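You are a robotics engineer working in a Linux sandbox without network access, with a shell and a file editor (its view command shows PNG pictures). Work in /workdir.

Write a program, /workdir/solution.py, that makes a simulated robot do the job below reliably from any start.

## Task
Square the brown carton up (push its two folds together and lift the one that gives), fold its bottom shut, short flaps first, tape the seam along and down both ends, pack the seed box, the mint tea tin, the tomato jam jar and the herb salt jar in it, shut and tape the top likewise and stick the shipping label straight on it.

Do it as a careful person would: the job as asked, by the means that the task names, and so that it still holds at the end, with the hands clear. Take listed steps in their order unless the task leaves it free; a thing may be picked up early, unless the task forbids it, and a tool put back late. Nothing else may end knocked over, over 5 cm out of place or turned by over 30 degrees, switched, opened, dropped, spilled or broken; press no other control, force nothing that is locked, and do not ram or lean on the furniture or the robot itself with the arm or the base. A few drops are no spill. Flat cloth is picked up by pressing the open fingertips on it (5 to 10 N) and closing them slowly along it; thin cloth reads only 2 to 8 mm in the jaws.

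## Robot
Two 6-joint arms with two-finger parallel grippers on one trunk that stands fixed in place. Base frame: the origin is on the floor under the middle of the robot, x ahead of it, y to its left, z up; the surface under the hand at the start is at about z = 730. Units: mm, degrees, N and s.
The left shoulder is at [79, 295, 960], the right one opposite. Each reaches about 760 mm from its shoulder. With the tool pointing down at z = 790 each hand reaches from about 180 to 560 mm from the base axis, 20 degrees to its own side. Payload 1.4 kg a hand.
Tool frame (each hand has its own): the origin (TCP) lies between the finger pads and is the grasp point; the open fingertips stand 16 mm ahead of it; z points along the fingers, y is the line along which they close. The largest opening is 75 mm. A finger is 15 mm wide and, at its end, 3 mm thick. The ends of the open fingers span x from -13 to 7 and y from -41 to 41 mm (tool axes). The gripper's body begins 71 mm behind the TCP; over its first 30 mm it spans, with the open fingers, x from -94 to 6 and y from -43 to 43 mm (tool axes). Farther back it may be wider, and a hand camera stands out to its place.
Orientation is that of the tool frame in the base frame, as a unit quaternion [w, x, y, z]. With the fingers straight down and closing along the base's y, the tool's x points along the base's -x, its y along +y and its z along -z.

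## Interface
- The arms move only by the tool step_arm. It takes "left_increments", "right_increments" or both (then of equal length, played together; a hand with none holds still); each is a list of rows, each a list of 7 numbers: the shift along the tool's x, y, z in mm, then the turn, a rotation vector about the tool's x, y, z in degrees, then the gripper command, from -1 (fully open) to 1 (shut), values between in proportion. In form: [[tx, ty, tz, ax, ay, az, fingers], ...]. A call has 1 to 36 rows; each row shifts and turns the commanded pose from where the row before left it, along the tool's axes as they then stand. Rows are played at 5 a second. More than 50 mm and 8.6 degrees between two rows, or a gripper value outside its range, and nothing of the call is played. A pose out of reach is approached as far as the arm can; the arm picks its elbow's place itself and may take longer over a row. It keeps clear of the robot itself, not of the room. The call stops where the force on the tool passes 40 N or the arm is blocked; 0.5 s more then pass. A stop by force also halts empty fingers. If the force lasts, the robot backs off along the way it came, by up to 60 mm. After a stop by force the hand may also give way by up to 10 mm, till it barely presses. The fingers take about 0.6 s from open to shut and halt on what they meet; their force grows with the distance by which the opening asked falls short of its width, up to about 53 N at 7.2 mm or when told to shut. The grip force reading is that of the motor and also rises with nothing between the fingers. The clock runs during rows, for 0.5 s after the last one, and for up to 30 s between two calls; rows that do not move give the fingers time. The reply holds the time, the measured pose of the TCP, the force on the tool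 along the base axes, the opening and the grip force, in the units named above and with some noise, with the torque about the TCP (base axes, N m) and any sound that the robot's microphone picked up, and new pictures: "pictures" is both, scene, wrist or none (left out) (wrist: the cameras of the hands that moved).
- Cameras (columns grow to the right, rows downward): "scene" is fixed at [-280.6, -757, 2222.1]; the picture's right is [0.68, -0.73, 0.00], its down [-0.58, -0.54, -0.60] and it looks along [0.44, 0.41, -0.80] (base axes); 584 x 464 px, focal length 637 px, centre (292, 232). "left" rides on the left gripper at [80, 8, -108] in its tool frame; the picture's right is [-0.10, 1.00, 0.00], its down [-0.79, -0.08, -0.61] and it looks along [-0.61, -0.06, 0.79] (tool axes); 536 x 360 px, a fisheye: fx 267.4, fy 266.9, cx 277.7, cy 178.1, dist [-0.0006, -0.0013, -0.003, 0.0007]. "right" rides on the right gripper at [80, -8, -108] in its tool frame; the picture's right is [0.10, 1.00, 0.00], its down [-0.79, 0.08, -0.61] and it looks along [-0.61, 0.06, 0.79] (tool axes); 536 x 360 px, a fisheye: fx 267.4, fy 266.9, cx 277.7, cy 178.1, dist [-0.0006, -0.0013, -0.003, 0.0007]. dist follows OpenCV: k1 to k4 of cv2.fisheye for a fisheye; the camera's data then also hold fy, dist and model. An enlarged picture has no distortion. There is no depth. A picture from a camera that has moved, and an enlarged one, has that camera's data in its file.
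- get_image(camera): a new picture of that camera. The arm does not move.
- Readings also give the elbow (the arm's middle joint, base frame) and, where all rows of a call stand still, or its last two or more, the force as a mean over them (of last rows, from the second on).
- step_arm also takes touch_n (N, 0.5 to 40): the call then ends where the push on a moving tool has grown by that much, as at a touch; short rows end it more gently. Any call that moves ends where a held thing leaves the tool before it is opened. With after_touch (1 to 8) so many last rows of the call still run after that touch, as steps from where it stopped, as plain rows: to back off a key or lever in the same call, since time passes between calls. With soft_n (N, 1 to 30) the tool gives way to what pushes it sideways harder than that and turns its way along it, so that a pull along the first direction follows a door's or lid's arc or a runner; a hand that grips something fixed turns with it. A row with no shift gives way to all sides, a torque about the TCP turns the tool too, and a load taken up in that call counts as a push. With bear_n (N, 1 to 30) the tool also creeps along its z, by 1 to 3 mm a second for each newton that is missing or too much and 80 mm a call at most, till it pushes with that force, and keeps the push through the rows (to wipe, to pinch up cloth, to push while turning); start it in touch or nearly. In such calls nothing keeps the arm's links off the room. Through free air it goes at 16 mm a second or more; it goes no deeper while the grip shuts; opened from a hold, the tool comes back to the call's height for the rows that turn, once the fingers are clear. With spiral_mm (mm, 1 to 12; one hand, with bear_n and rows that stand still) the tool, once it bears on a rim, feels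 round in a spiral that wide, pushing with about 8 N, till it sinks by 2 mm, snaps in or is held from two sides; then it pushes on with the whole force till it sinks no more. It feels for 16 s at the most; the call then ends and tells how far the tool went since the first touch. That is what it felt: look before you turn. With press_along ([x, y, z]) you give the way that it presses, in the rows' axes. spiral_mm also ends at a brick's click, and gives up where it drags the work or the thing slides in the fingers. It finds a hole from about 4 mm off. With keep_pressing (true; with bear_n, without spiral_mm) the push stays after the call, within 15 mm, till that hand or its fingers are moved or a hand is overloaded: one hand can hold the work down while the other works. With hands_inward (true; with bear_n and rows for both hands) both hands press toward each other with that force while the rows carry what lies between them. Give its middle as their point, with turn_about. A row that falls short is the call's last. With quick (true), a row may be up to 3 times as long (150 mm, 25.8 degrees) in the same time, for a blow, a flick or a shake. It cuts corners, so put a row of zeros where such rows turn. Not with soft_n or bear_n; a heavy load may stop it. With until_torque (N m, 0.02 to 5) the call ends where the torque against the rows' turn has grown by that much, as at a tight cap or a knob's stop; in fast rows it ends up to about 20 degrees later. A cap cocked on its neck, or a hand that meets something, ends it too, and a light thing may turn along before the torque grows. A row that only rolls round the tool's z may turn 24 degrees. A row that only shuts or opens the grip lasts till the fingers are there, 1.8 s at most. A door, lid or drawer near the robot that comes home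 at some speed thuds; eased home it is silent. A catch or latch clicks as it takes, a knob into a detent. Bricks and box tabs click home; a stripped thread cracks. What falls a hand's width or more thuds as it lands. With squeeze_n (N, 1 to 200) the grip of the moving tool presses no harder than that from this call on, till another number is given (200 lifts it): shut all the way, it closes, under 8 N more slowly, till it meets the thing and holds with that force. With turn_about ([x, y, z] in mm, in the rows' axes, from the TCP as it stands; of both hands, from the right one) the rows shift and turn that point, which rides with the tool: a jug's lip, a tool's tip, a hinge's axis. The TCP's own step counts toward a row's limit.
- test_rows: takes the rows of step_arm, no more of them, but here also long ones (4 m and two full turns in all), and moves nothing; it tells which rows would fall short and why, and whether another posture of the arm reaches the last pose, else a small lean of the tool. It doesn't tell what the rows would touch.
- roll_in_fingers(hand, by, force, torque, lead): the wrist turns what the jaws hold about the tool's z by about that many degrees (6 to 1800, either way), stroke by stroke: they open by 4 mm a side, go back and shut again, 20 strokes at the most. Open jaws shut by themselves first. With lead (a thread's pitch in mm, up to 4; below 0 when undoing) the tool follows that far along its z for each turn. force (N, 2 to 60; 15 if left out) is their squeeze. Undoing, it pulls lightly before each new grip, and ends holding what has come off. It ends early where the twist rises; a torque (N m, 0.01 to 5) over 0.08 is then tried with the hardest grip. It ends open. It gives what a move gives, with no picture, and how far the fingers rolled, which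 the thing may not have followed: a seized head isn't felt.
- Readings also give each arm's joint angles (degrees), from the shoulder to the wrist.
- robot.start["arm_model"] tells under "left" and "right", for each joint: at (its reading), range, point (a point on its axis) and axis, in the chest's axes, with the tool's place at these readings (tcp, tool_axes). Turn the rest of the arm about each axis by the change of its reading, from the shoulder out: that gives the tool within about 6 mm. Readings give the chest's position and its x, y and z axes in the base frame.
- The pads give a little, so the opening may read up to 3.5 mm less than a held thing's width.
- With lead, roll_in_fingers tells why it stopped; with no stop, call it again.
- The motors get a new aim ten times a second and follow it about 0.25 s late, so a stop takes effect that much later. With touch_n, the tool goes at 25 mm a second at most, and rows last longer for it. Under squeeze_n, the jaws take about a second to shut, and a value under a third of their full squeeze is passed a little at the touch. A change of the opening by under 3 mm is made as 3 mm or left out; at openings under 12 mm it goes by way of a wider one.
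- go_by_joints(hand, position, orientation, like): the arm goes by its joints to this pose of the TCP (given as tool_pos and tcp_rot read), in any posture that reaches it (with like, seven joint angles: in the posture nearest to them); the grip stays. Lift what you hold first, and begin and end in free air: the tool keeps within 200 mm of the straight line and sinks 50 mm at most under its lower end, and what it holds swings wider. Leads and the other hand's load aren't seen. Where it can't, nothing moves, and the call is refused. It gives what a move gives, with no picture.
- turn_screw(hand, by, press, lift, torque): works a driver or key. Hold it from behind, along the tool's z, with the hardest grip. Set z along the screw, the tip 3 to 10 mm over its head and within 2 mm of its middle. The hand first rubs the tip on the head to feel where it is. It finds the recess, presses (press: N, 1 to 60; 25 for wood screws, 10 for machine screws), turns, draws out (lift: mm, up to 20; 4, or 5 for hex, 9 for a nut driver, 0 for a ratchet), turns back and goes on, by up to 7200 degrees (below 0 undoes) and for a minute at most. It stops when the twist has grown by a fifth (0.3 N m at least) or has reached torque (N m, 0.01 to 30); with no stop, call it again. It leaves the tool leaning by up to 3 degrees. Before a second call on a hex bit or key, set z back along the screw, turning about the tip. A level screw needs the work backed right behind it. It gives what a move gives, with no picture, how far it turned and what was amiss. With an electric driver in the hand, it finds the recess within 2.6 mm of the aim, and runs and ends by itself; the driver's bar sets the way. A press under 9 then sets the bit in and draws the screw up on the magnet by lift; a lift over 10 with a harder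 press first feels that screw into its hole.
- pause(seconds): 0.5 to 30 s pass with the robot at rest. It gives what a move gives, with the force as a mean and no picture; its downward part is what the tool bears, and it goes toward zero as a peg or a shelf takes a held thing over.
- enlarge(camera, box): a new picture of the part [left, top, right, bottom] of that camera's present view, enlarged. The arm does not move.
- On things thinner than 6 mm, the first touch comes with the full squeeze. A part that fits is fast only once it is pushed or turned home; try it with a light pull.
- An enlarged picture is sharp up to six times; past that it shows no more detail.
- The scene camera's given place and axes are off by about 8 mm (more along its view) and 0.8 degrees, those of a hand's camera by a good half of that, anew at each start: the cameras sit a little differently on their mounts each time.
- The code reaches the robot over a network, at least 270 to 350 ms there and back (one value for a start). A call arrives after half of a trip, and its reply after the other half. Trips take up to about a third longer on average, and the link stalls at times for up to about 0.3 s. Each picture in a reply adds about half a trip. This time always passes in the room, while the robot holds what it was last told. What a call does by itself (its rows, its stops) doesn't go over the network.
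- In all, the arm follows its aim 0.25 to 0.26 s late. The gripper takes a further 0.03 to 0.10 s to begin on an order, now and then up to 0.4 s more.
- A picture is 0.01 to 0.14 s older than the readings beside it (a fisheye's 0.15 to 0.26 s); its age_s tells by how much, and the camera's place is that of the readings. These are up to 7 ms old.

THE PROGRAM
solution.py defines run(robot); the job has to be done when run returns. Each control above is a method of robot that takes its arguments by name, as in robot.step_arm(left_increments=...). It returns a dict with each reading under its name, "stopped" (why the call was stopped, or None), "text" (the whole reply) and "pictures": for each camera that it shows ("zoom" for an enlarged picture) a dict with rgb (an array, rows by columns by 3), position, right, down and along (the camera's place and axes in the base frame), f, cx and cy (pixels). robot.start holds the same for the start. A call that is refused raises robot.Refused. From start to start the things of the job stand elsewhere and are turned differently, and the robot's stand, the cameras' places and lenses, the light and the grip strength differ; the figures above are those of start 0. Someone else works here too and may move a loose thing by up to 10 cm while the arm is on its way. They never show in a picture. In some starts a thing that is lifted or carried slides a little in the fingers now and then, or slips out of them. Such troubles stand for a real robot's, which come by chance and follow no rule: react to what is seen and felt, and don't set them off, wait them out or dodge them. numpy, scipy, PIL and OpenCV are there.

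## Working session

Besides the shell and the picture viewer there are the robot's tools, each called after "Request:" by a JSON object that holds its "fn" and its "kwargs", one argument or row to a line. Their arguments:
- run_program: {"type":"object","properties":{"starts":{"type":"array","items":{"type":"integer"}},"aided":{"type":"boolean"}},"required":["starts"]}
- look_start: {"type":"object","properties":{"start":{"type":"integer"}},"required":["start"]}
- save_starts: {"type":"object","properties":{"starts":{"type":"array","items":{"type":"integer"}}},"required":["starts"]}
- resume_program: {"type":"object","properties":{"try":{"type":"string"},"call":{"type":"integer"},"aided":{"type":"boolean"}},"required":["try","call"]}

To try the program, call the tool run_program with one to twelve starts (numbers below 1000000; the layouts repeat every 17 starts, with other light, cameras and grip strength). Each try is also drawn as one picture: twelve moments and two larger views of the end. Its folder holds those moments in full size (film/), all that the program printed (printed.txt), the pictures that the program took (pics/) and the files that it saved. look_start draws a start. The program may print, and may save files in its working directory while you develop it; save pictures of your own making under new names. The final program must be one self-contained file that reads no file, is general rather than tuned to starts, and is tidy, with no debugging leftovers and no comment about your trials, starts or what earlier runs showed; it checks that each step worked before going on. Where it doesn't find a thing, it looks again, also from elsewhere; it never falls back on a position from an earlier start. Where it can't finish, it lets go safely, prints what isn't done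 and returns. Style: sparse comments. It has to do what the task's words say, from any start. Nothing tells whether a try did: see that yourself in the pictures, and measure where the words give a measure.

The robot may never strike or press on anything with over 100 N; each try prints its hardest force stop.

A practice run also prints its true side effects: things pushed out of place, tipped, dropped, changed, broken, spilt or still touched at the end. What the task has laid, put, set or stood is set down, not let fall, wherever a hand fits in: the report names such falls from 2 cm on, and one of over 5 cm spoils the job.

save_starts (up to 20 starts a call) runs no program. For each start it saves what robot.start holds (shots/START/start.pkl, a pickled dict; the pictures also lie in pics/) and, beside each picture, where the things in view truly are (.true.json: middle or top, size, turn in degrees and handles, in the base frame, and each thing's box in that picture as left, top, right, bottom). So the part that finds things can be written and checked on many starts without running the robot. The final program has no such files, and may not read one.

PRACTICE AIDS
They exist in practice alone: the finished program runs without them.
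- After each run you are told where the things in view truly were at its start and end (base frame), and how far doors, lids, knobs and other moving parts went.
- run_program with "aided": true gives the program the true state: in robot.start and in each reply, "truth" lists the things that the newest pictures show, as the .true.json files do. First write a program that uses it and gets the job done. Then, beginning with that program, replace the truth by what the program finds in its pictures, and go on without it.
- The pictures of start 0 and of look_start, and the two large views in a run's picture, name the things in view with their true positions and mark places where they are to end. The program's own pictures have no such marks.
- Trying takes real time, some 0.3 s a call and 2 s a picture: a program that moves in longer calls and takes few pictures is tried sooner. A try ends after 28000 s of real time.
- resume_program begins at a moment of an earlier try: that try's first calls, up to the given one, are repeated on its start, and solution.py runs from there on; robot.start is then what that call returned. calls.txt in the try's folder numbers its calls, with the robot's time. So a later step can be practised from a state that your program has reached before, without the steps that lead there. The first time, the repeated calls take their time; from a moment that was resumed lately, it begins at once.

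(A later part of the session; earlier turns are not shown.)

View /tmp/end10.png

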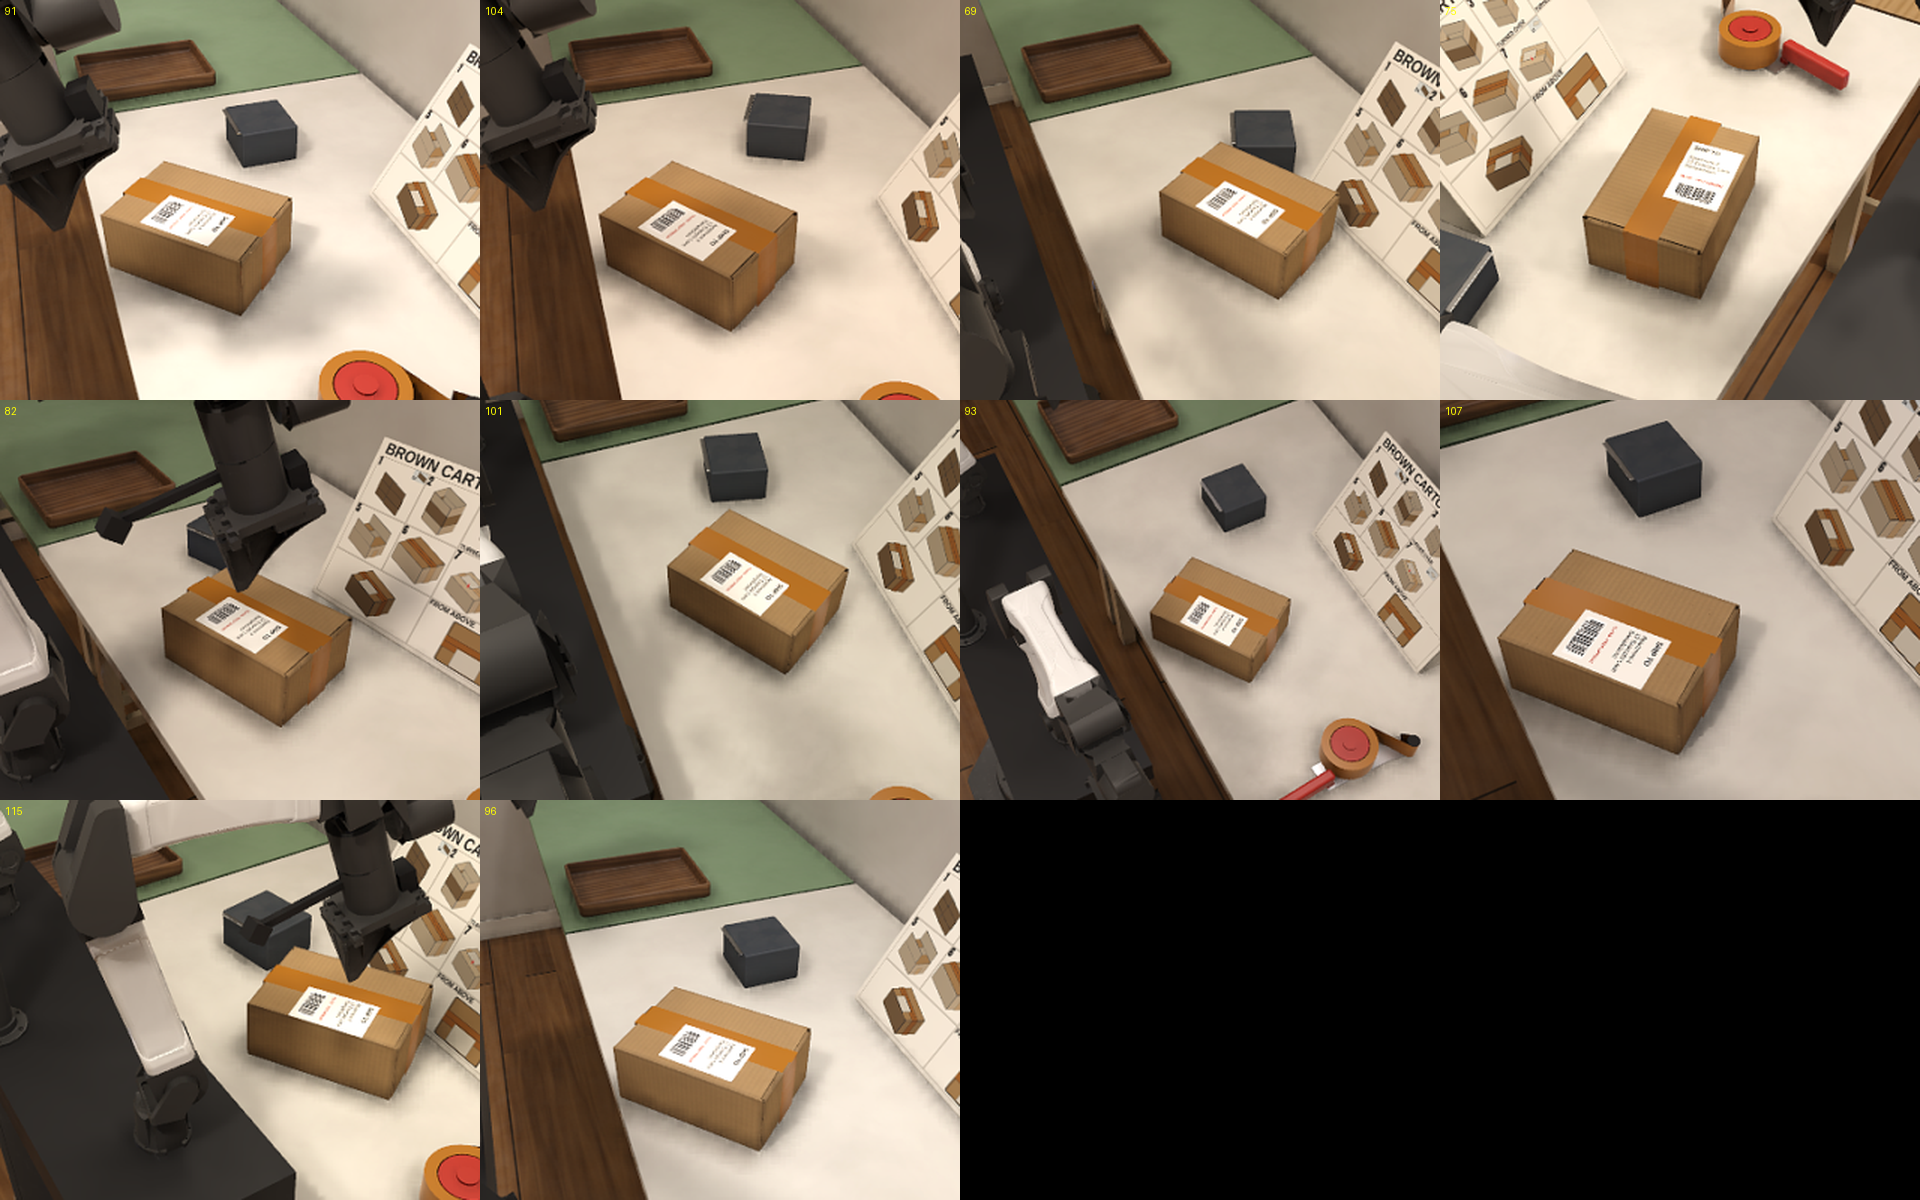

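View /tmp/end10_left.png

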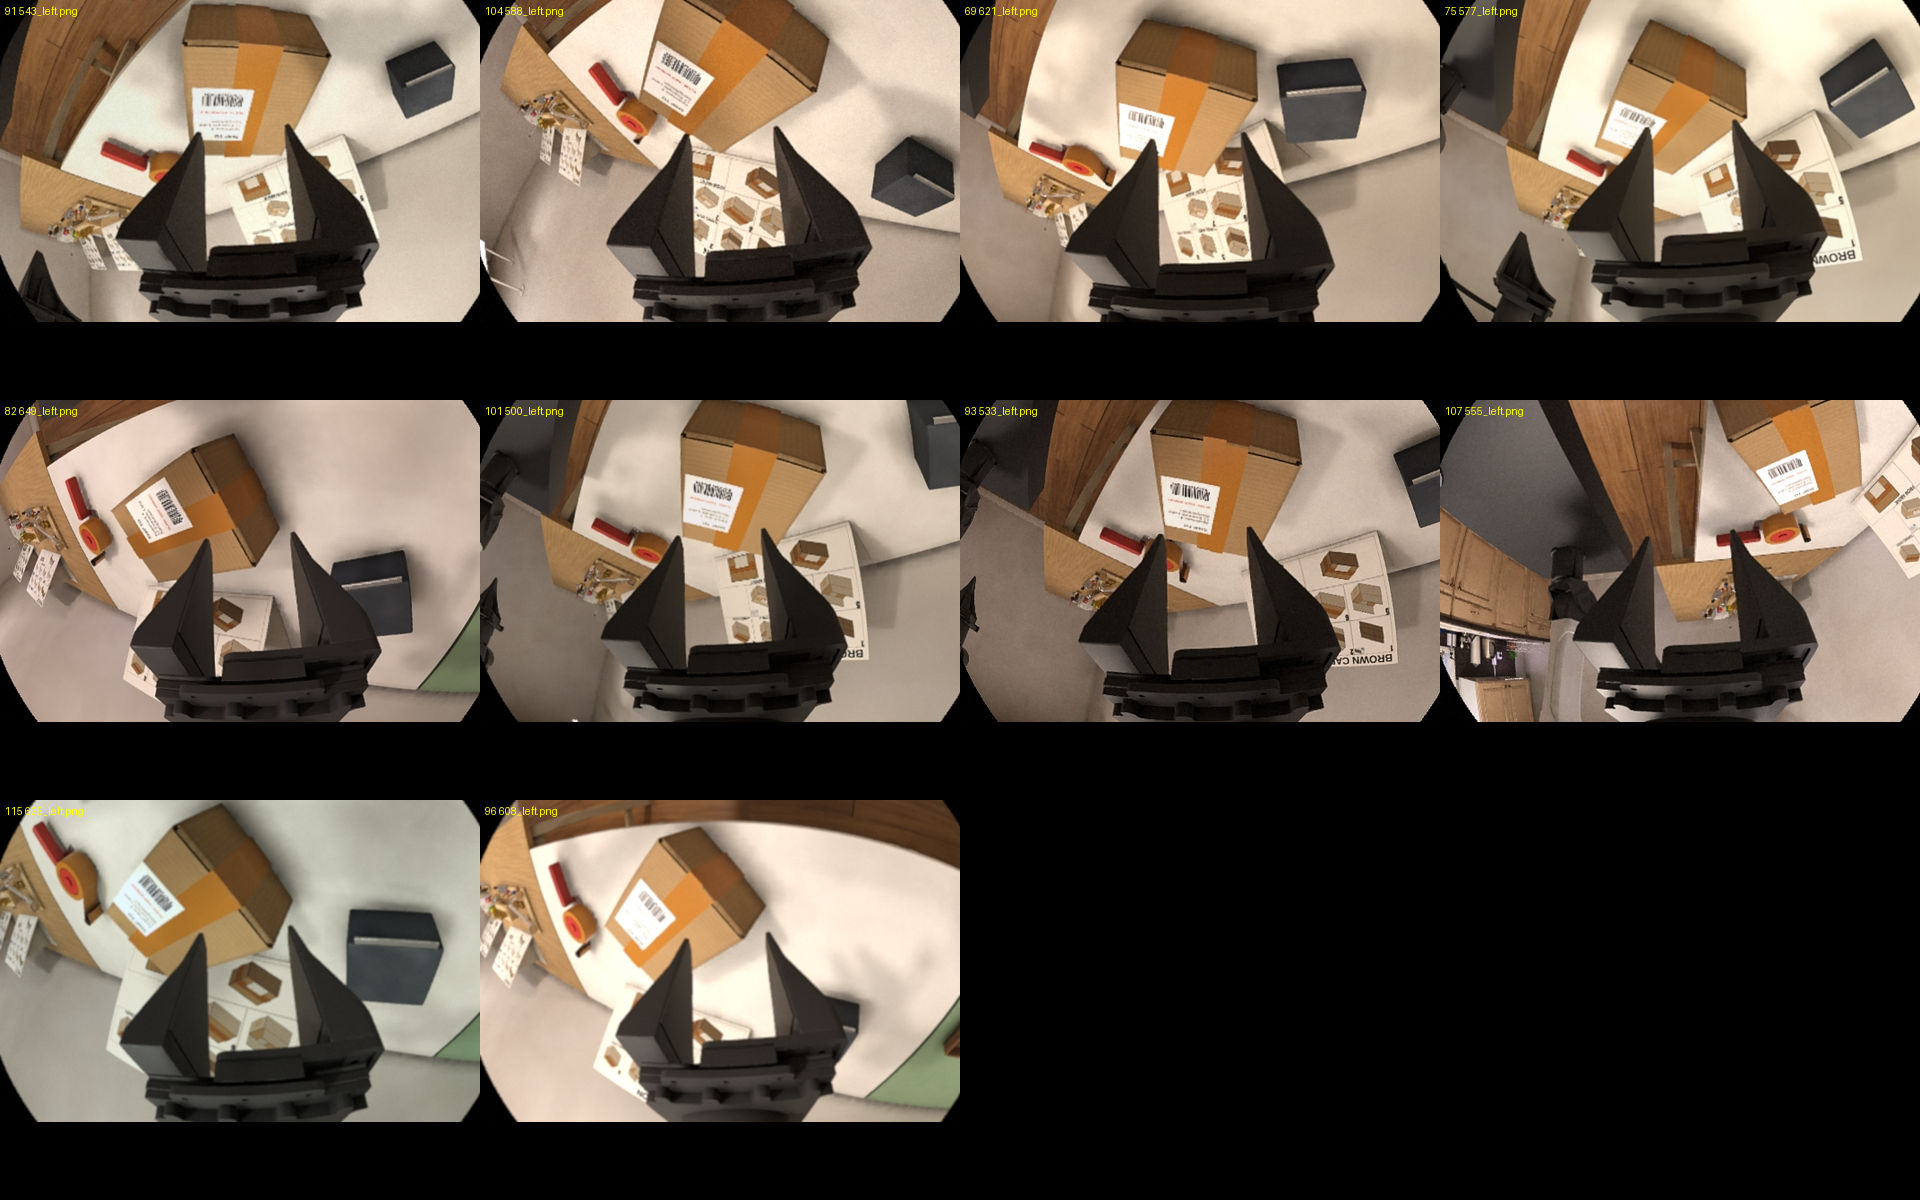

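```bash
cd /workdir; head -5 runs/074_start91/calls.txt; wc -l runs/074_start91/calls.txt; ls runs/074_start91/pics | grep png | tr '\n' ' '; echo; grep -n "def " src/l_*.py src/k_*.py 2>/dev/null | head -60; ls src
```

```text
1 4.2 s step_arm
2 7.3 s step_arm
3 7.6 s get_image
4 10.7 s step_arm
5 11.0 s get_image
488 runs/074_start91/calls.txt
000_left.png 000_right.png 000_scene.png 004_right.png 006_right.png 009_right.png 011_right.png 014_right.png 017_right.png 019_right.png 024_left.png 026_left.png 029_left.png 031_left.png 034_left.png 037_left.png 040_left.png 043_left.png 046_scene.png 049_left.png 051_left.png 054_left.png 078_zoom.png 079_right.png 103_zoom.png 104_left.png 106_right.png 123_zoom.png 124_left.png 126_left.png 138_zoom.png 139_left.png 142_left.png 168_zoom.png 169_left.png 171_right.png 181_zoom.png 182_left.png 185_zoom.png 186_right.png 197_zoom.png 198_right.png 240_zoom.png 241_left.png 244_right.png 253_zoom.png 254_left.png 255_right.png 272_zoom.png 273_left.png 274_right.png 276_right.png 284_zoom.png 285_left.png 287_right.png 296_zoom.png 297_right.png 299_left.png 310_zoom.png 311_right.png 313_right.png 325_zoom.png 326_right.png 328_right.png 340_left.png 342_left.png 344_left.png 356_zoom.png 357_right.png 359_right.png 371_left.png 381_zoom.png 382_right.png 384_right.png 396_zoom.png 397_right.png 399_right.png 411_zoom.png 412_right.png 414_left.png 438_zoom.png 439_right.png 441_right.png 450_zoom.png 451_left.png 452_right.png 455_zoom.png 456_right.png 494_zoom.png 495_left.png 496_right.png 498_right.png 500_zoom.png 501_right.png 511_zoom.png 512_right.png 515_left.png 521_zoom.png 539_zoom.png 540_left.png 541_right.png 543_left.png 
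src/k_job.py:6:def label_pin(F, up, azimuth, force=0):
src/k_job.py:11:    def __init__(self, robot):
src/k_job.py:15:    def get_ready(self):
src/k_job.py:20:    def take_label(self, tilt, shy):
src/k_job.py:39:    def lay_label(self, P, tilt):
src/k_job.py:55:    def stick_label(self):
src/k_job.py:78:    def let_go(self):
src/k_job.py:83:    def steps(self):
src/k_job.py:99:def run(robot):
a_geom.py
b_arm.py
c_vision.py
d_shapes.py
e_look.py
f_poses.py
g_plan.py
h_items.py
i_carton.py
j_tape.py
k_job.py
```

View /workdir/runs/074_start95/film.png

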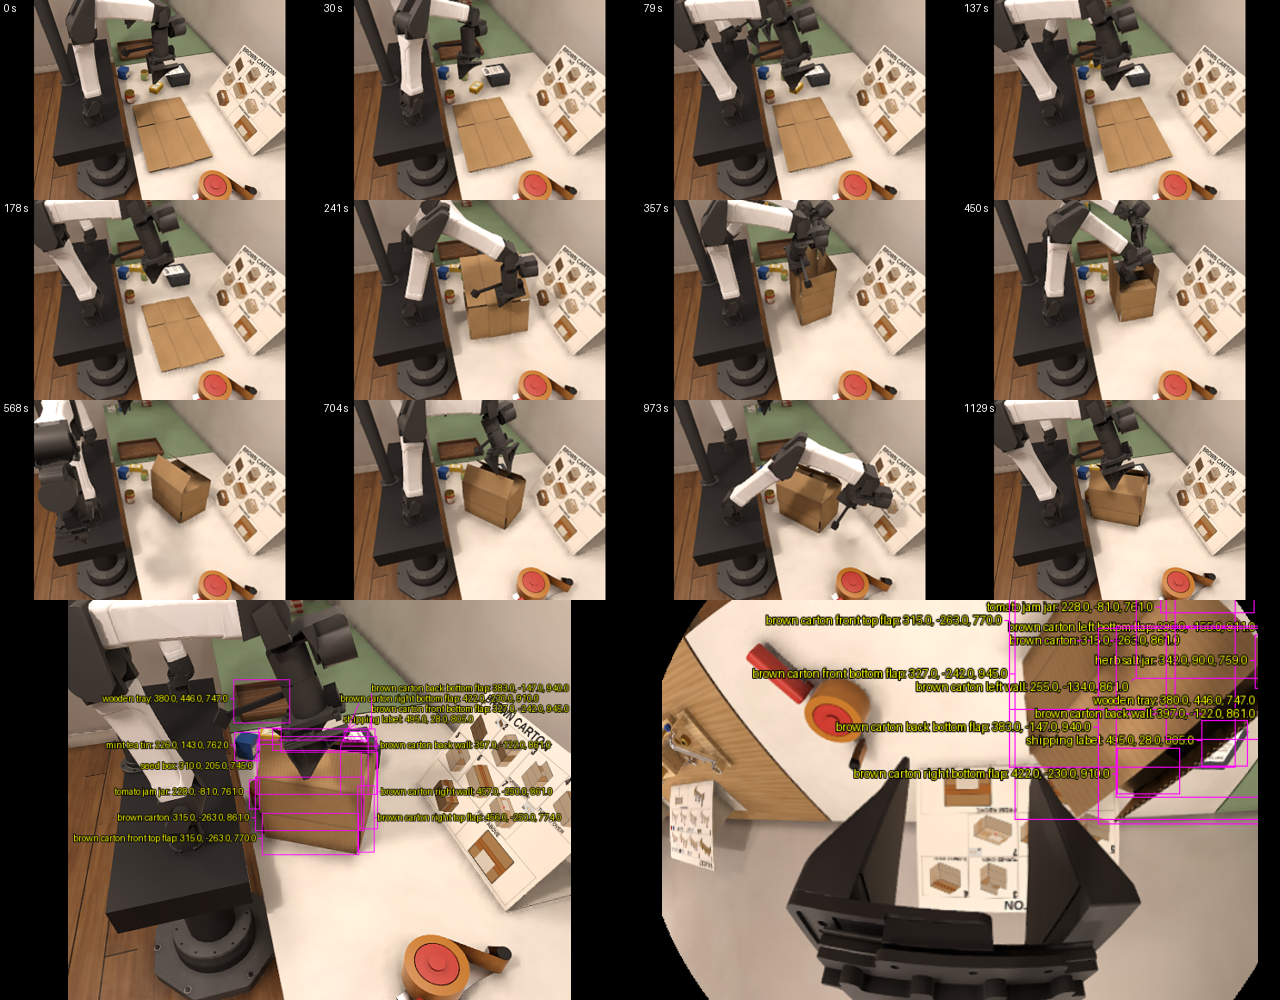

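```bash
cd /workdir; cat src/j_tape.py; sed -n 250,350p runs/074_start95/calls.txt | cut -c1-220
```

```text
# ---------------------------------------------------------------- tape

GUN_WEIGHT, GUN_CENTRE, HANDLE = 4.5, vec(10, 0, 29), vec(0, 22, 34)
SHIFTING_GRIPS = [pose((-70, -17, 27), pointing(turn, tilt)) for turn, tilts in ((0, (0, 12, 24, 34)), (180, (0, 12, 24))) for tilt in tilts]
Pick = namedtuple('Pick', 'ease grip lean rest', defaults=[None] * 3)


def leaning(grip, lean):
    """A grip that leans across the handle to reach farther; as the jaws shut, they roll the gun into line."""
    return pose(grip[:3, 3] + abs(lean) / 5 * Z, rot(X, lean) @ grip[:3, :3])


def backed(T, by):
    return T @ pose(-by * Z)


class Taping(Building):
    def gun_frame(self):
        return frame(*self.known['gun'].place) @ self.known['gun'].parts[0].T

    def gun_ease(self, T, floor=-np.inf):
        way = Reach('right', lambda *_: [T, shifted(T, 50 * Z), backed(T, 80)], opening=50)
        return self.ease(way, None, self.obstacles('gun') + [UNDER], floor)[0]

    def gun_picks(self, grips):
        """How well the hand gets at the gun as it lies with each grip, leaning no more than it must."""
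        G, picks = self.gun_frame(), []
        for grip in grips:
            leans = [lean for lean in (0, 12, -12, 22, -22) if clearance(balls_at(leaning(grip, lean), hand_balls(50)), GUN[1:]) > 0]
            picks += sorted((Pick(min(self.gun_ease(G @ leaning(grip, lean)), 3.5 - abs(lean) / 14 if lean else AMPLE), grip, lean) for lean in leans),
                            key=lambda pick: pick.ease)[-1:]
        return picks

    def best_move(self, picks, rest, floor=-np.inf):
        moves = [p._replace(ease=min(p.ease, self.gun_ease(rest @ p.grip, floor)), rest=rest) for p in picks if p.ease > floor]
        return max(moves, key=lambda move: move.ease, default=Pick(-np.inf))

    def take_gun(self, grip, lean, rest):
        """Grip the gun, to be set down later at rest; False if it is not where it was taken to be."""
        G = self.gun_frame()
        self.travel('right', backed(G @ leaning(grip, lean), 85), 60 - abs(lean) / 4, hold=2)
        self.find_again('gun', self.glance(corners_of(self.things['gun']), ['right']), 'right')
        if max(np.divide(gap(G, self.gun_frame()), (20, 10))) > 1:
            return False
        T = self.gun_frame() @ leaning(grip, lean)
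        self.come_back('right', backed(T, 85))
        self.move(right=[backed(T, 40), T], mm=15, hold=2)
        self.jaws('right', 45, 35, 27, 20, 10, 0, squeeze_n=200)
        del self.things['gun']
        self.grip, self.gun_rest = grip, rest
        self.check_handle()
        self.right.load, self.right.carried = [(GUN_WEIGHT * Z, apply(inv(grip), GUN_CENTRE))], balls_at(inv(grip), GUN_BALLS)
        return True

    def check_handle(self):
        self.check_grip('right', abs(self.grip[:3, 1]) @ HANDLE)

    def lay_gun(self):
        T, flat = self.gun_rest @ self.grip, self.gun_rest[2, 2] > 0.99
        self.move(right=shifted(T, 12 * Z), mm=15, hold=1)
        self.move(right=T, mm=5, hold=1)
        self.right.release()
        self.check_handle()
        self.move(right=T, hold=1)
        self.jaws('right', 55 if flat else 70)
        if flat:
            self.note('gun', Seen(GUN, planar(self.gun_rest), 1))
        self.move(right=backed(T, 85), mm=18 if flat else 8)

    def return_gun(self):
        if len(self.right.carried):
            self.travel('right', shifted(self.gun_rest @ self.grip, 50 * Z), speed=0.7)
            self.lay_gun()

    def look_for_gun(self):
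        place = apply(self.right.now() @ inv(self.grip), GUN_CENTRE)
        self.things['gun'] = placed([cylinder(160, (0, 110), None)], frame(*place[:2], 0))
        self.jaws('right', 60, hold=1)
        self.rise('right', by=max(TABLE + 170 - self.tip('right')[2], 20))
        spots = around(place, 150, 50) + 20 * Z
        views = self.look('right', spots, 3, (300, 420)) + [self.overview(spots)]
        seen = self.search('gun', views, around(place, 224, 14), True)
        if seen.score > 0.42:
            self.note('gun', seen)
        else:
            self.seek('gun', views, True)

    def rolling_move(self):
        """A move that sets a fallen gun down so far rolled that it tips a quarter turn towards its proper side."""
        parts, down, best = self.obstacles('gun'), np.round(-self.gun_frame()[2, :3]), Pick(-np.inf)
        P = resting(GUN, rot(X, -102) @ rot(Z, -21) if down[2] else rot(X, -42 * down[1]))[0].T
        picks = self.gun_picks([pose((-60, -17, 28), axes(down, s * X) @ rot(Y, t)) for t in (0, 15, -15, 30, -30) for s in (1, -1)])
        for place in grid(self.gun_home[0] + np.arange(-80, 81, 40), self.gun_home[1] + np.arange(-40, 81, 40), range(0, 360, 20)):
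            balls = balls_at(frame(*place) @ P, GUN_BALLS)
            room = min(clearance(balls, parts) - 45, balls[:, 0].min() - self.edge - 25) / 3
            if room > best.ease:
                move = self.best_move(picks, frame(*place) @ P, best.ease)
                best = max(best, move._replace(ease=min(move.ease, room)), key=lambda b: b.ease)
        return best

    def drag_gun(self):
        G = self.gun_frame()
        return self.drag('gun', self.things['gun'][1], balls_at(G, GUN_BALLS), 10 if abs(G[2, 2]) > 0.9 else 7)

    def shift_gun(self, *places):
        """Lay the gun at the first of the places that one grip allows; failing that, make it easier to get at."""
        G, picks = self.gun_frame(), self.gun_picks(SHIFTING_GRIPS)
        moves = [self.best_move(picks, frame(*place)) for place in places]
        move = max(moves, key=lambda m: min(m.ease, -1))
        if move.ease < -1 and G[2, 2] < 0.9:
            move = max(move, self.rolling_move(), key=lambda m: m.ease)
        if move.ease < -1 and self.drag_gun():
            return
        if move.ease < -8:
            raise Trouble('the tape gun is out of reach')
        if self.take_gun(*move[1:]):
            if move.lean or G[2, 2] < 0.9 or max(np.divide(gap(G, move.rest), (180, 100))) > 1:
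                self.rise('right', by=50, mm=10)
                self.return_gun()
            else:
                self.rise('right', by=15, mm=8)
                self.lay_gun()

    def ready_place(self):
        """Where the gun has to lie to be taken with the camera towards its roller, as taping needs."""
        (shape, here, _), parts, best = self.known['gun'], self.obstacles('gun'), (-np.inf, None)
        places = [planar(shifted(frame(*self.gun_home) @ frame(-20, 0, yaw - self.gun_home[2], 0) @ pose(20 * X), (dx, dy, 0)))
                  for dx, dy, yaw in grid(range(-150, 91, 30), range(-60, 121, 30), range(0, 81, 8))]
        near = here if distance(here, self.gun_home) < 250 else self.gun_home
        for place in [here] * (shape is GUN) + sorted(places, key=lambda p: distance(p, near)):
            cost, F = (distance(place, near) / 80 + 3) * (place is not here), frame(*place)
            least = min(AMPLE, clearance(balls_at(F, GUN_BALLS), parts) / 3, (place[0] - self.edge - 75) / 3, (place[1] - self.gun_home[1] + 45) / 3)
            for grips in ([GUN_GRIP], SHIFTING_GRIPS[:4])[:1 + (place is not here)]:
                if least - cost > best[0]:
                    least = min(least, max(self.gun_ease(F @ grip, best[0] + cost) for grip in grips))
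            best = max(best, (least - cost, place), key=lambda b: b[0])
        return best[1]

    def with_gun(self, action):
        """Repeat the action until it reports success; before each round the gun is set down, or found if it fell."""
        for _ in range(18):
            if len(self.right.carried):
                self.attempt(self.return_gun)
            elif 'gun' not in self.things:
                self.attempt(self.look_for_gun)
            elif self.attempt(action):
                return
        raise Trouble('the tape gun could not be handled')

    def ready_gun(self):
        place = self.ready_place()
        return place is self.known['gun'].place or self.shift_gun(place, self.gun_home)

    def fetch_gun(self):
        if self.ready_gun() and self.take_gun(GUN_GRIP, 0, self.gun_frame()):
            self.move(right=shifted(self.right.now(), 50 * Z), mm=12)
            self.travel('right', roller_at(self.crease_frame(), -185, -35, 115), hold=3, speed=0.7)
            self.check_handle()
            return True

    def gun_back_home(self):
        if max(np.divide(gap(self.gun_frame(), frame(*self.gun_home)), (20, 10))) < 1:
            return True
        self.shift_gun(self.gun_home, self.ready_place())
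        if 'gun' in self.things:
            self.find_again('gun', self.glance(corners_of(self.things['gun']), ['right']), 'right')

    def tape_sounds(self):
        """Since the last call: a rip for each piece of tape that was laid, a snap where the strip ended."""
        sounds, self.heard = [s for s in self.heard if s in ('rip', 'snap')], []
        return sounds

    def lay_tape(self):
        """One strip, up the right end, along the seam and down the left end; tells for each if the tape was heard to run there."""
        C = self.crease_frame()
        tilt, way = self.option(BRIDGING, C), self.option(PINNING, C)
        roller = lambda y, z, slope, along=0, down=0: roller_at(C, y, z, slope, (along, -down), self.grip)
        reached = lambda: apply(inv(C), self.tip('right', apply(inv(self.grip), ROLLER)))[1:] - (0, CARD)
        self.travel('left', bridge(C, 75, tilt), 75)
        self.move(left=[bridge(C, 45, tilt), bridge(C, 22, tilt, 3)], mm=8)
        self.move(left=[bridge(C, 10, tilt, 10), bridge(C, 0, tilt, 21)], mm=6, hold=2, openings={'left': (70, 64, 58, 52, 46, 40)})
        self.move(right=roller(-150, -58, 120), mm=15, deg=4, hold=1)
        self.move(right=[roller(-130.5, -58, 120), roller(-130.5, -58, 120, 6.5)], mm=5, hold=2)
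        self.tape_sounds()
        self.move(right=[roller(-130.5, -30, 118, 6.5), roller(-130.5, -10, 114, 6.5)], mm=7, deg=4, hold=2)
        wall, right_end = reached()[0], self.tape_sounds()[-1:] == ['rip']
        # The soft wrist springs forward as the roller clears the edge, so it is set down again where it left the card.
        for z in range(-3, 22, 4):
            self.move(right=roller(-130.5, z, 110, 6), mm=5, hold=1)
            if reached()[0] > wall + 12:
                break
        landing = max(reached()[0] - 13, -113)
        self.move(right=[roller(landing, 13, 106), roller(landing, 12, 106, 0, 9)], mm=8, deg=4, hold=2)
        self.move(right=[roller(y, 12, 85, 0, 9) for y in (-60, -30)], mm=7, deg=3, hold=2)
        self.move(left=[bridge(C, 0, tilt), bridge(C, 45, tilt)], mm=12)
        self.move(left=corner_pin(C, 40, way), openings={'left': [0]})
        self.move(left=[corner_pin(C, 8, way), corner_pin(C, -2, way)], mm=8, hold=2)
        self.move(left=corner_pin(C, self.tip('left')[2] - C[2, 3] - CARD - 2, way, 15), mm=8, hold=1)
        self.move(right=[roller(35, 12, 70, 0, 9), roller(90, 11, 42, 0, 8)], mm=10, deg=4, hold=2)
        lag, level = reached() - (90, 0)
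        for y in range(110, 160, 6):
            self.move(right=roller(y - lag, min(level, 12) + 3, 39, 0, 6), mm=6, hold=2)
            if reached()[1] < level - 5:
                break
        self.move(right=[roller(max(reached()[0], 132), -11, 39, 0, 2), roller(130, -11, 39, -7, 1)], mm=7, hold=2)
        seam = self.tape_sounds()
        for force in (7, 10):
            self.move(right=[roller(130, -11, 39, -force, 1), roller(130, -58, 39, -force, 1)], mm=5, hold=2)
            left_end = self.tape_sounds()
            if left_end:
                break
        for slope in (54, 60, 66):
            self.move(right=roller(130, -58, slope, -6, 1), mm=5, deg=4, hold=2)
            if 'snap' in self.tape_sounds():
                break
        self.move(right=[roller(162, -50, slope), roller(162, 40, 75)], mm=15, deg=4)
        self.move(right=roller(-190, 45, 110), left=[corner_pin(C, 30, way), corner_pin(C, 70, way)])
        return right_end, len(seam) >= 7 and 'snap' not in seam, left_end[:1] == ['rip']

    def tape(self):
        covered = np.zeros(3, bool)
        for _ in range(4):
            self.settle(TAPING)
            self.park('left')
            self.with_gun(self.fetch_gun)
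            covered |= self.attempt(self.lay_tape) or False
            self.park('left')
            self.with_gun(self.ready_gun)
            shut = self.locate_standing(self.box, SHUT, TENT, hands=['right'])[[4, 6]].min() > 75
            if shut and covered.all():
                return
        if not (shut or covered.all()):
            raise Trouble('the tape does not hold')
        print('The tape may have a gap.')


250 811.5 s get_image
251 816.6 s step_arm
252 821.2 s step_arm
253 823.2 s step_arm
254 825.3 s step_arm
255 828.0 s step_arm
256 830.5 s step_arm
257 835.2 s step_arm
258 841.4 s step_arm
259 841.8 s enlarge
260 847.4 s step_arm
261 847.7 s enlarge
262 848.3 s get_image
263 851.3 s step_arm
264 854.3 s step_arm
265 856.5 s step_arm
266 864.7 s step_arm
267 867.7 s step_arm
268 872.5 s step_arm
269 875.1 s step_arm
270 878.7 s step_arm
271 880.4 s step_arm
272 883.6 s step_arm
273 886.7 s step_arm
274 888.6 s step_arm
275 890.2 s step_arm
276 891.5 s step_arm
277 892.8 s step_arm
278 895.5 s step_arm
279 901.0 s step_arm
280 903.7 s step_arm
281 904.9 s go_by_joints
282 905.9 s go_by_joints
283 907.6 s step_arm
284 909.9 s step_arm
285 914.5 s step_arm
286 923.0 s step_arm
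287 927.6 s step_arm
288 929.4 s step_arm
289 931.1 s step_arm
290 932.4 s step_arm
291 934.7 s step_arm
292 936.7 s step_arm
293 941.7 s step_arm
294 942.1 s enlarge
295 947.3 s step_arm
296 947.8 s get_image
297 954.4 s step_arm
298 959.1 s step_arm
299 961.1 s step_arm
300 963.1 s step_arm
301 965.9 s step_arm
302 968.4 s step_arm
303 973.1 s step_arm
304 979.1 s step_arm
305 979.5 s enlarge
306 984.8 s step_arm
307 985.2 s enlarge
308 985.8 s get_image
309 988.8 s step_arm
310 991.7 s step_arm
311 993.6 s step_arm
312 1001.8 s step_arm
313 1004.9 s step_arm
314 1009.7 s step_arm
315 1012.4 s step_arm
316 1016.1 s step_arm
317 1017.8 s step_arm
318 1020.8 s step_arm
319 1024.0 s step_arm
320 1025.8 s step_arm
321 1027.3 s step_arm
322 1028.7 s step_arm
323 1030.0 s step_arm
324 1031.3 s step_arm
325 1032.7 s step_arm
326 1033.9 s step_arm
327 1036.6 s step_arm
328 1042.5 s step_arm
329 1045.7 s step_arm
330 1046.7 s go_by_joints
331 1047.9 s go_by_joints
332 1049.5 s step_arm
333 1051.8 s step_arm
334 1056.3 s step_arm
335 1064.9 s step_arm
336 1070.0 s step_arm
337 1071.1 s go_by_joints
338 1072.2 s go_by_joints
339 1073.9 s step_arm
340 1075.9 s step_arm
341 1077.4 s go_by_joints
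342 1080.0 s step_arm
343 1081.4 s step_arm
344 1082.7 s step_arm
345 1087.3 s step_arm
346 1087.7 s get_image
347 1092.0 s step_arm
348 1092.4 s get_image
349 1097.2 s step_arm
350 1097.6 s get_image
```

```bash
cd /workdir; python3 - <<'E'
from PIL import Image, ImageDraw
import glob, numpy as np
S=[91,104,69,75,82,101,93,107,115,96]
for part,ss in enumerate((S[:5],S[5:])):
    rows=[]
    for s in ss:
        fs=sorted(f for f in glob.glob(f'runs/074_start{s}/pics/*.png') if 'zoom' in f)
        rows.append((s,fs))
        print(s,len(fs),[f.split('/')[-1][:3] for f in fs])
    n=16
    W=Image.new('RGB',(8*240,len(rows)*2*190))
    for r,(s,fs) in enumerate(rows):
        for i,f in enumerate(fs[-n:]):
            im=Image.open(f).convert('RGB'); im.thumbnail((240,190))
            ImageDraw.Draw(im).text((3,3),f'{s} {f.split("/")[-1][:3]}',fill=(255,255,0))
            W.paste(im,((i%8)*240,(2*r+i//8)*190))
    W.save(f'/tmp/zooms{part}.png')
E
grep -n -i -E "open\(|pickle|truth|start [0-9]|trial|debug|TODO|imwrite|\.save\(" solution.py; grep -c "#" solution.py; python3 -m py_compile solution.py && echo ok; grep -n "^import\|^from" solution.py
```

```text
91 27 ['078', '103', '123', '138', '168', '181', '185', '197', '240', '253', '272', '284', '296', '310', '325', '356', '381', '396', '411', '438', '450', '455', '494', '500', '511', '521', '539']
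104 28 ['074', '099', '120', '146', '179', '193', '197', '209', '253', '267', '285', '298', '309', '337', '352', '380', '407', '422', '435', '447', '475', '489', '493', '531', '537', '548', '567', '585']
69 29 ['114', '138', '156', '172', '186', '214', '227', '230', '273', '278', '320', '333', '350', '362', '375', '390', '423', '450', '464', '476', '487', '514', '526', '529', '569', '581', '590', '599', '618']
75 29 ['090', '114', '132', '150', '164', '194', '207', '212', '223', '264', '278', '296', '309', '323', '350', '382', '397', '413', '426', '437', '464', '477', '481', '520', '526', '537', '547', '556', '574']
82 29 ['104', '127', '145', '160', '188', '201', '205', '217', '258', '271', '288', '301', '369', '393', '420', '436', '463', '479', '491', '503', '530', '543', '547', '592', '598', '608', '618', '628', '646']
101 27 ['078', '102', '122', '137', '167', '180', '184', '195', '235', '248', '266', '278', '291', '305', '320', '334', '350', '363', '373', '399', '411', '414', '452', '458', '468', '478', '497']
93 26 ['098', '118', '133', '163', '177', '180', '192', '233', '246', '263', '275', '289', '303', '335', '362', '377', '390', '401', '427', '438', '442', '481', '486', '502', '512', '531']
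107 29 ['093', '113', '128', '158', '172', '175', '187', '235', '237', '250', '270', '283', '292', '303', '317', '332', '359', '386', '402', '415', '425', '452', '465', '468', '508', '513', '523', '533', '552']
115 30 ['089', '113', '132', '155', '186', '200', '204', '246', '260', '278', '291', '303', '319', '354', '381', '410', '437', '451', '465', '475', '501', '513', '518', '564', '566', '578', '584', '594', '604', '622']
96 32 ['095', '115', '131', '145', '175', '188', '191', '203', '245', '258', '275', '287', '297', '324', '351', '377', '415', '430', '442', '453', '480', '493', '496', '536', '541', '547', '554', '560', '566', '576', '587', '605']
35
ok
2:import itertools
3:from collections import namedtuple
4:from contextlib import suppress
5:from functools import cached_property, partial, reduce
7:import cv2
8:import numpy as np
9:from scipy.optimize import least_squares
```

View /tmp/zooms0.png

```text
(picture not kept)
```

```bash
cd /workdir; python3 - <<'E'
from PIL import Image, ImageDraw
import glob
after={91:381,104:407,69:464,75:413,82:479,101:350,93:377,107:402,115:451,96:430}
W=Image.new('RGB',(4*480,5*322))
k=0
for s,z in after.items():
    fs=sorted(f for f in glob.glob(f'runs/074_start{s}/pics/*_right.png') if int(f.split('/')[-1][:3])>z)[:2]
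    for f in fs:
        im=Image.open(f).convert('RGB').resize((480,322),Image.LANCZOS)
        ImageDraw.Draw(im).text((5,5),f'{s} {f.split("/")[-1]}',fill=(255,255,0))
        W.paste(im,((k%4)*480,(k//4)*322)); k+=1
W.save('/tmp/inside.png')
bottom={91:240,104:253,69:320,75:264,82:258,101:235,93:233,107:237,115:246,96:245}
W=Image.new('RGB',(4*480,5*322))
k=0
for s,z in bottom.items():
    fs=[f'runs/074_start{s}/pics/{z}_zoom.png']+sorted(f for f in glob.glob(f'runs/074_start{s}/pics/*_left.png') if int(f.split('/')[-1][:3])>z)[:1]
    for f in fs:
        im=Image.open(f).convert('RGB'); im.thumbnail((480,322))
        ImageDraw.Draw(im).text((5,5),f'{s} {f.split("/")[-1]}',fill=(255,255,0))
        W.paste(im,((k%4)*480,(k//4)*322)); k+=1
W.save('/tmp/bottom.png')
E
```

```text
(no output)
```

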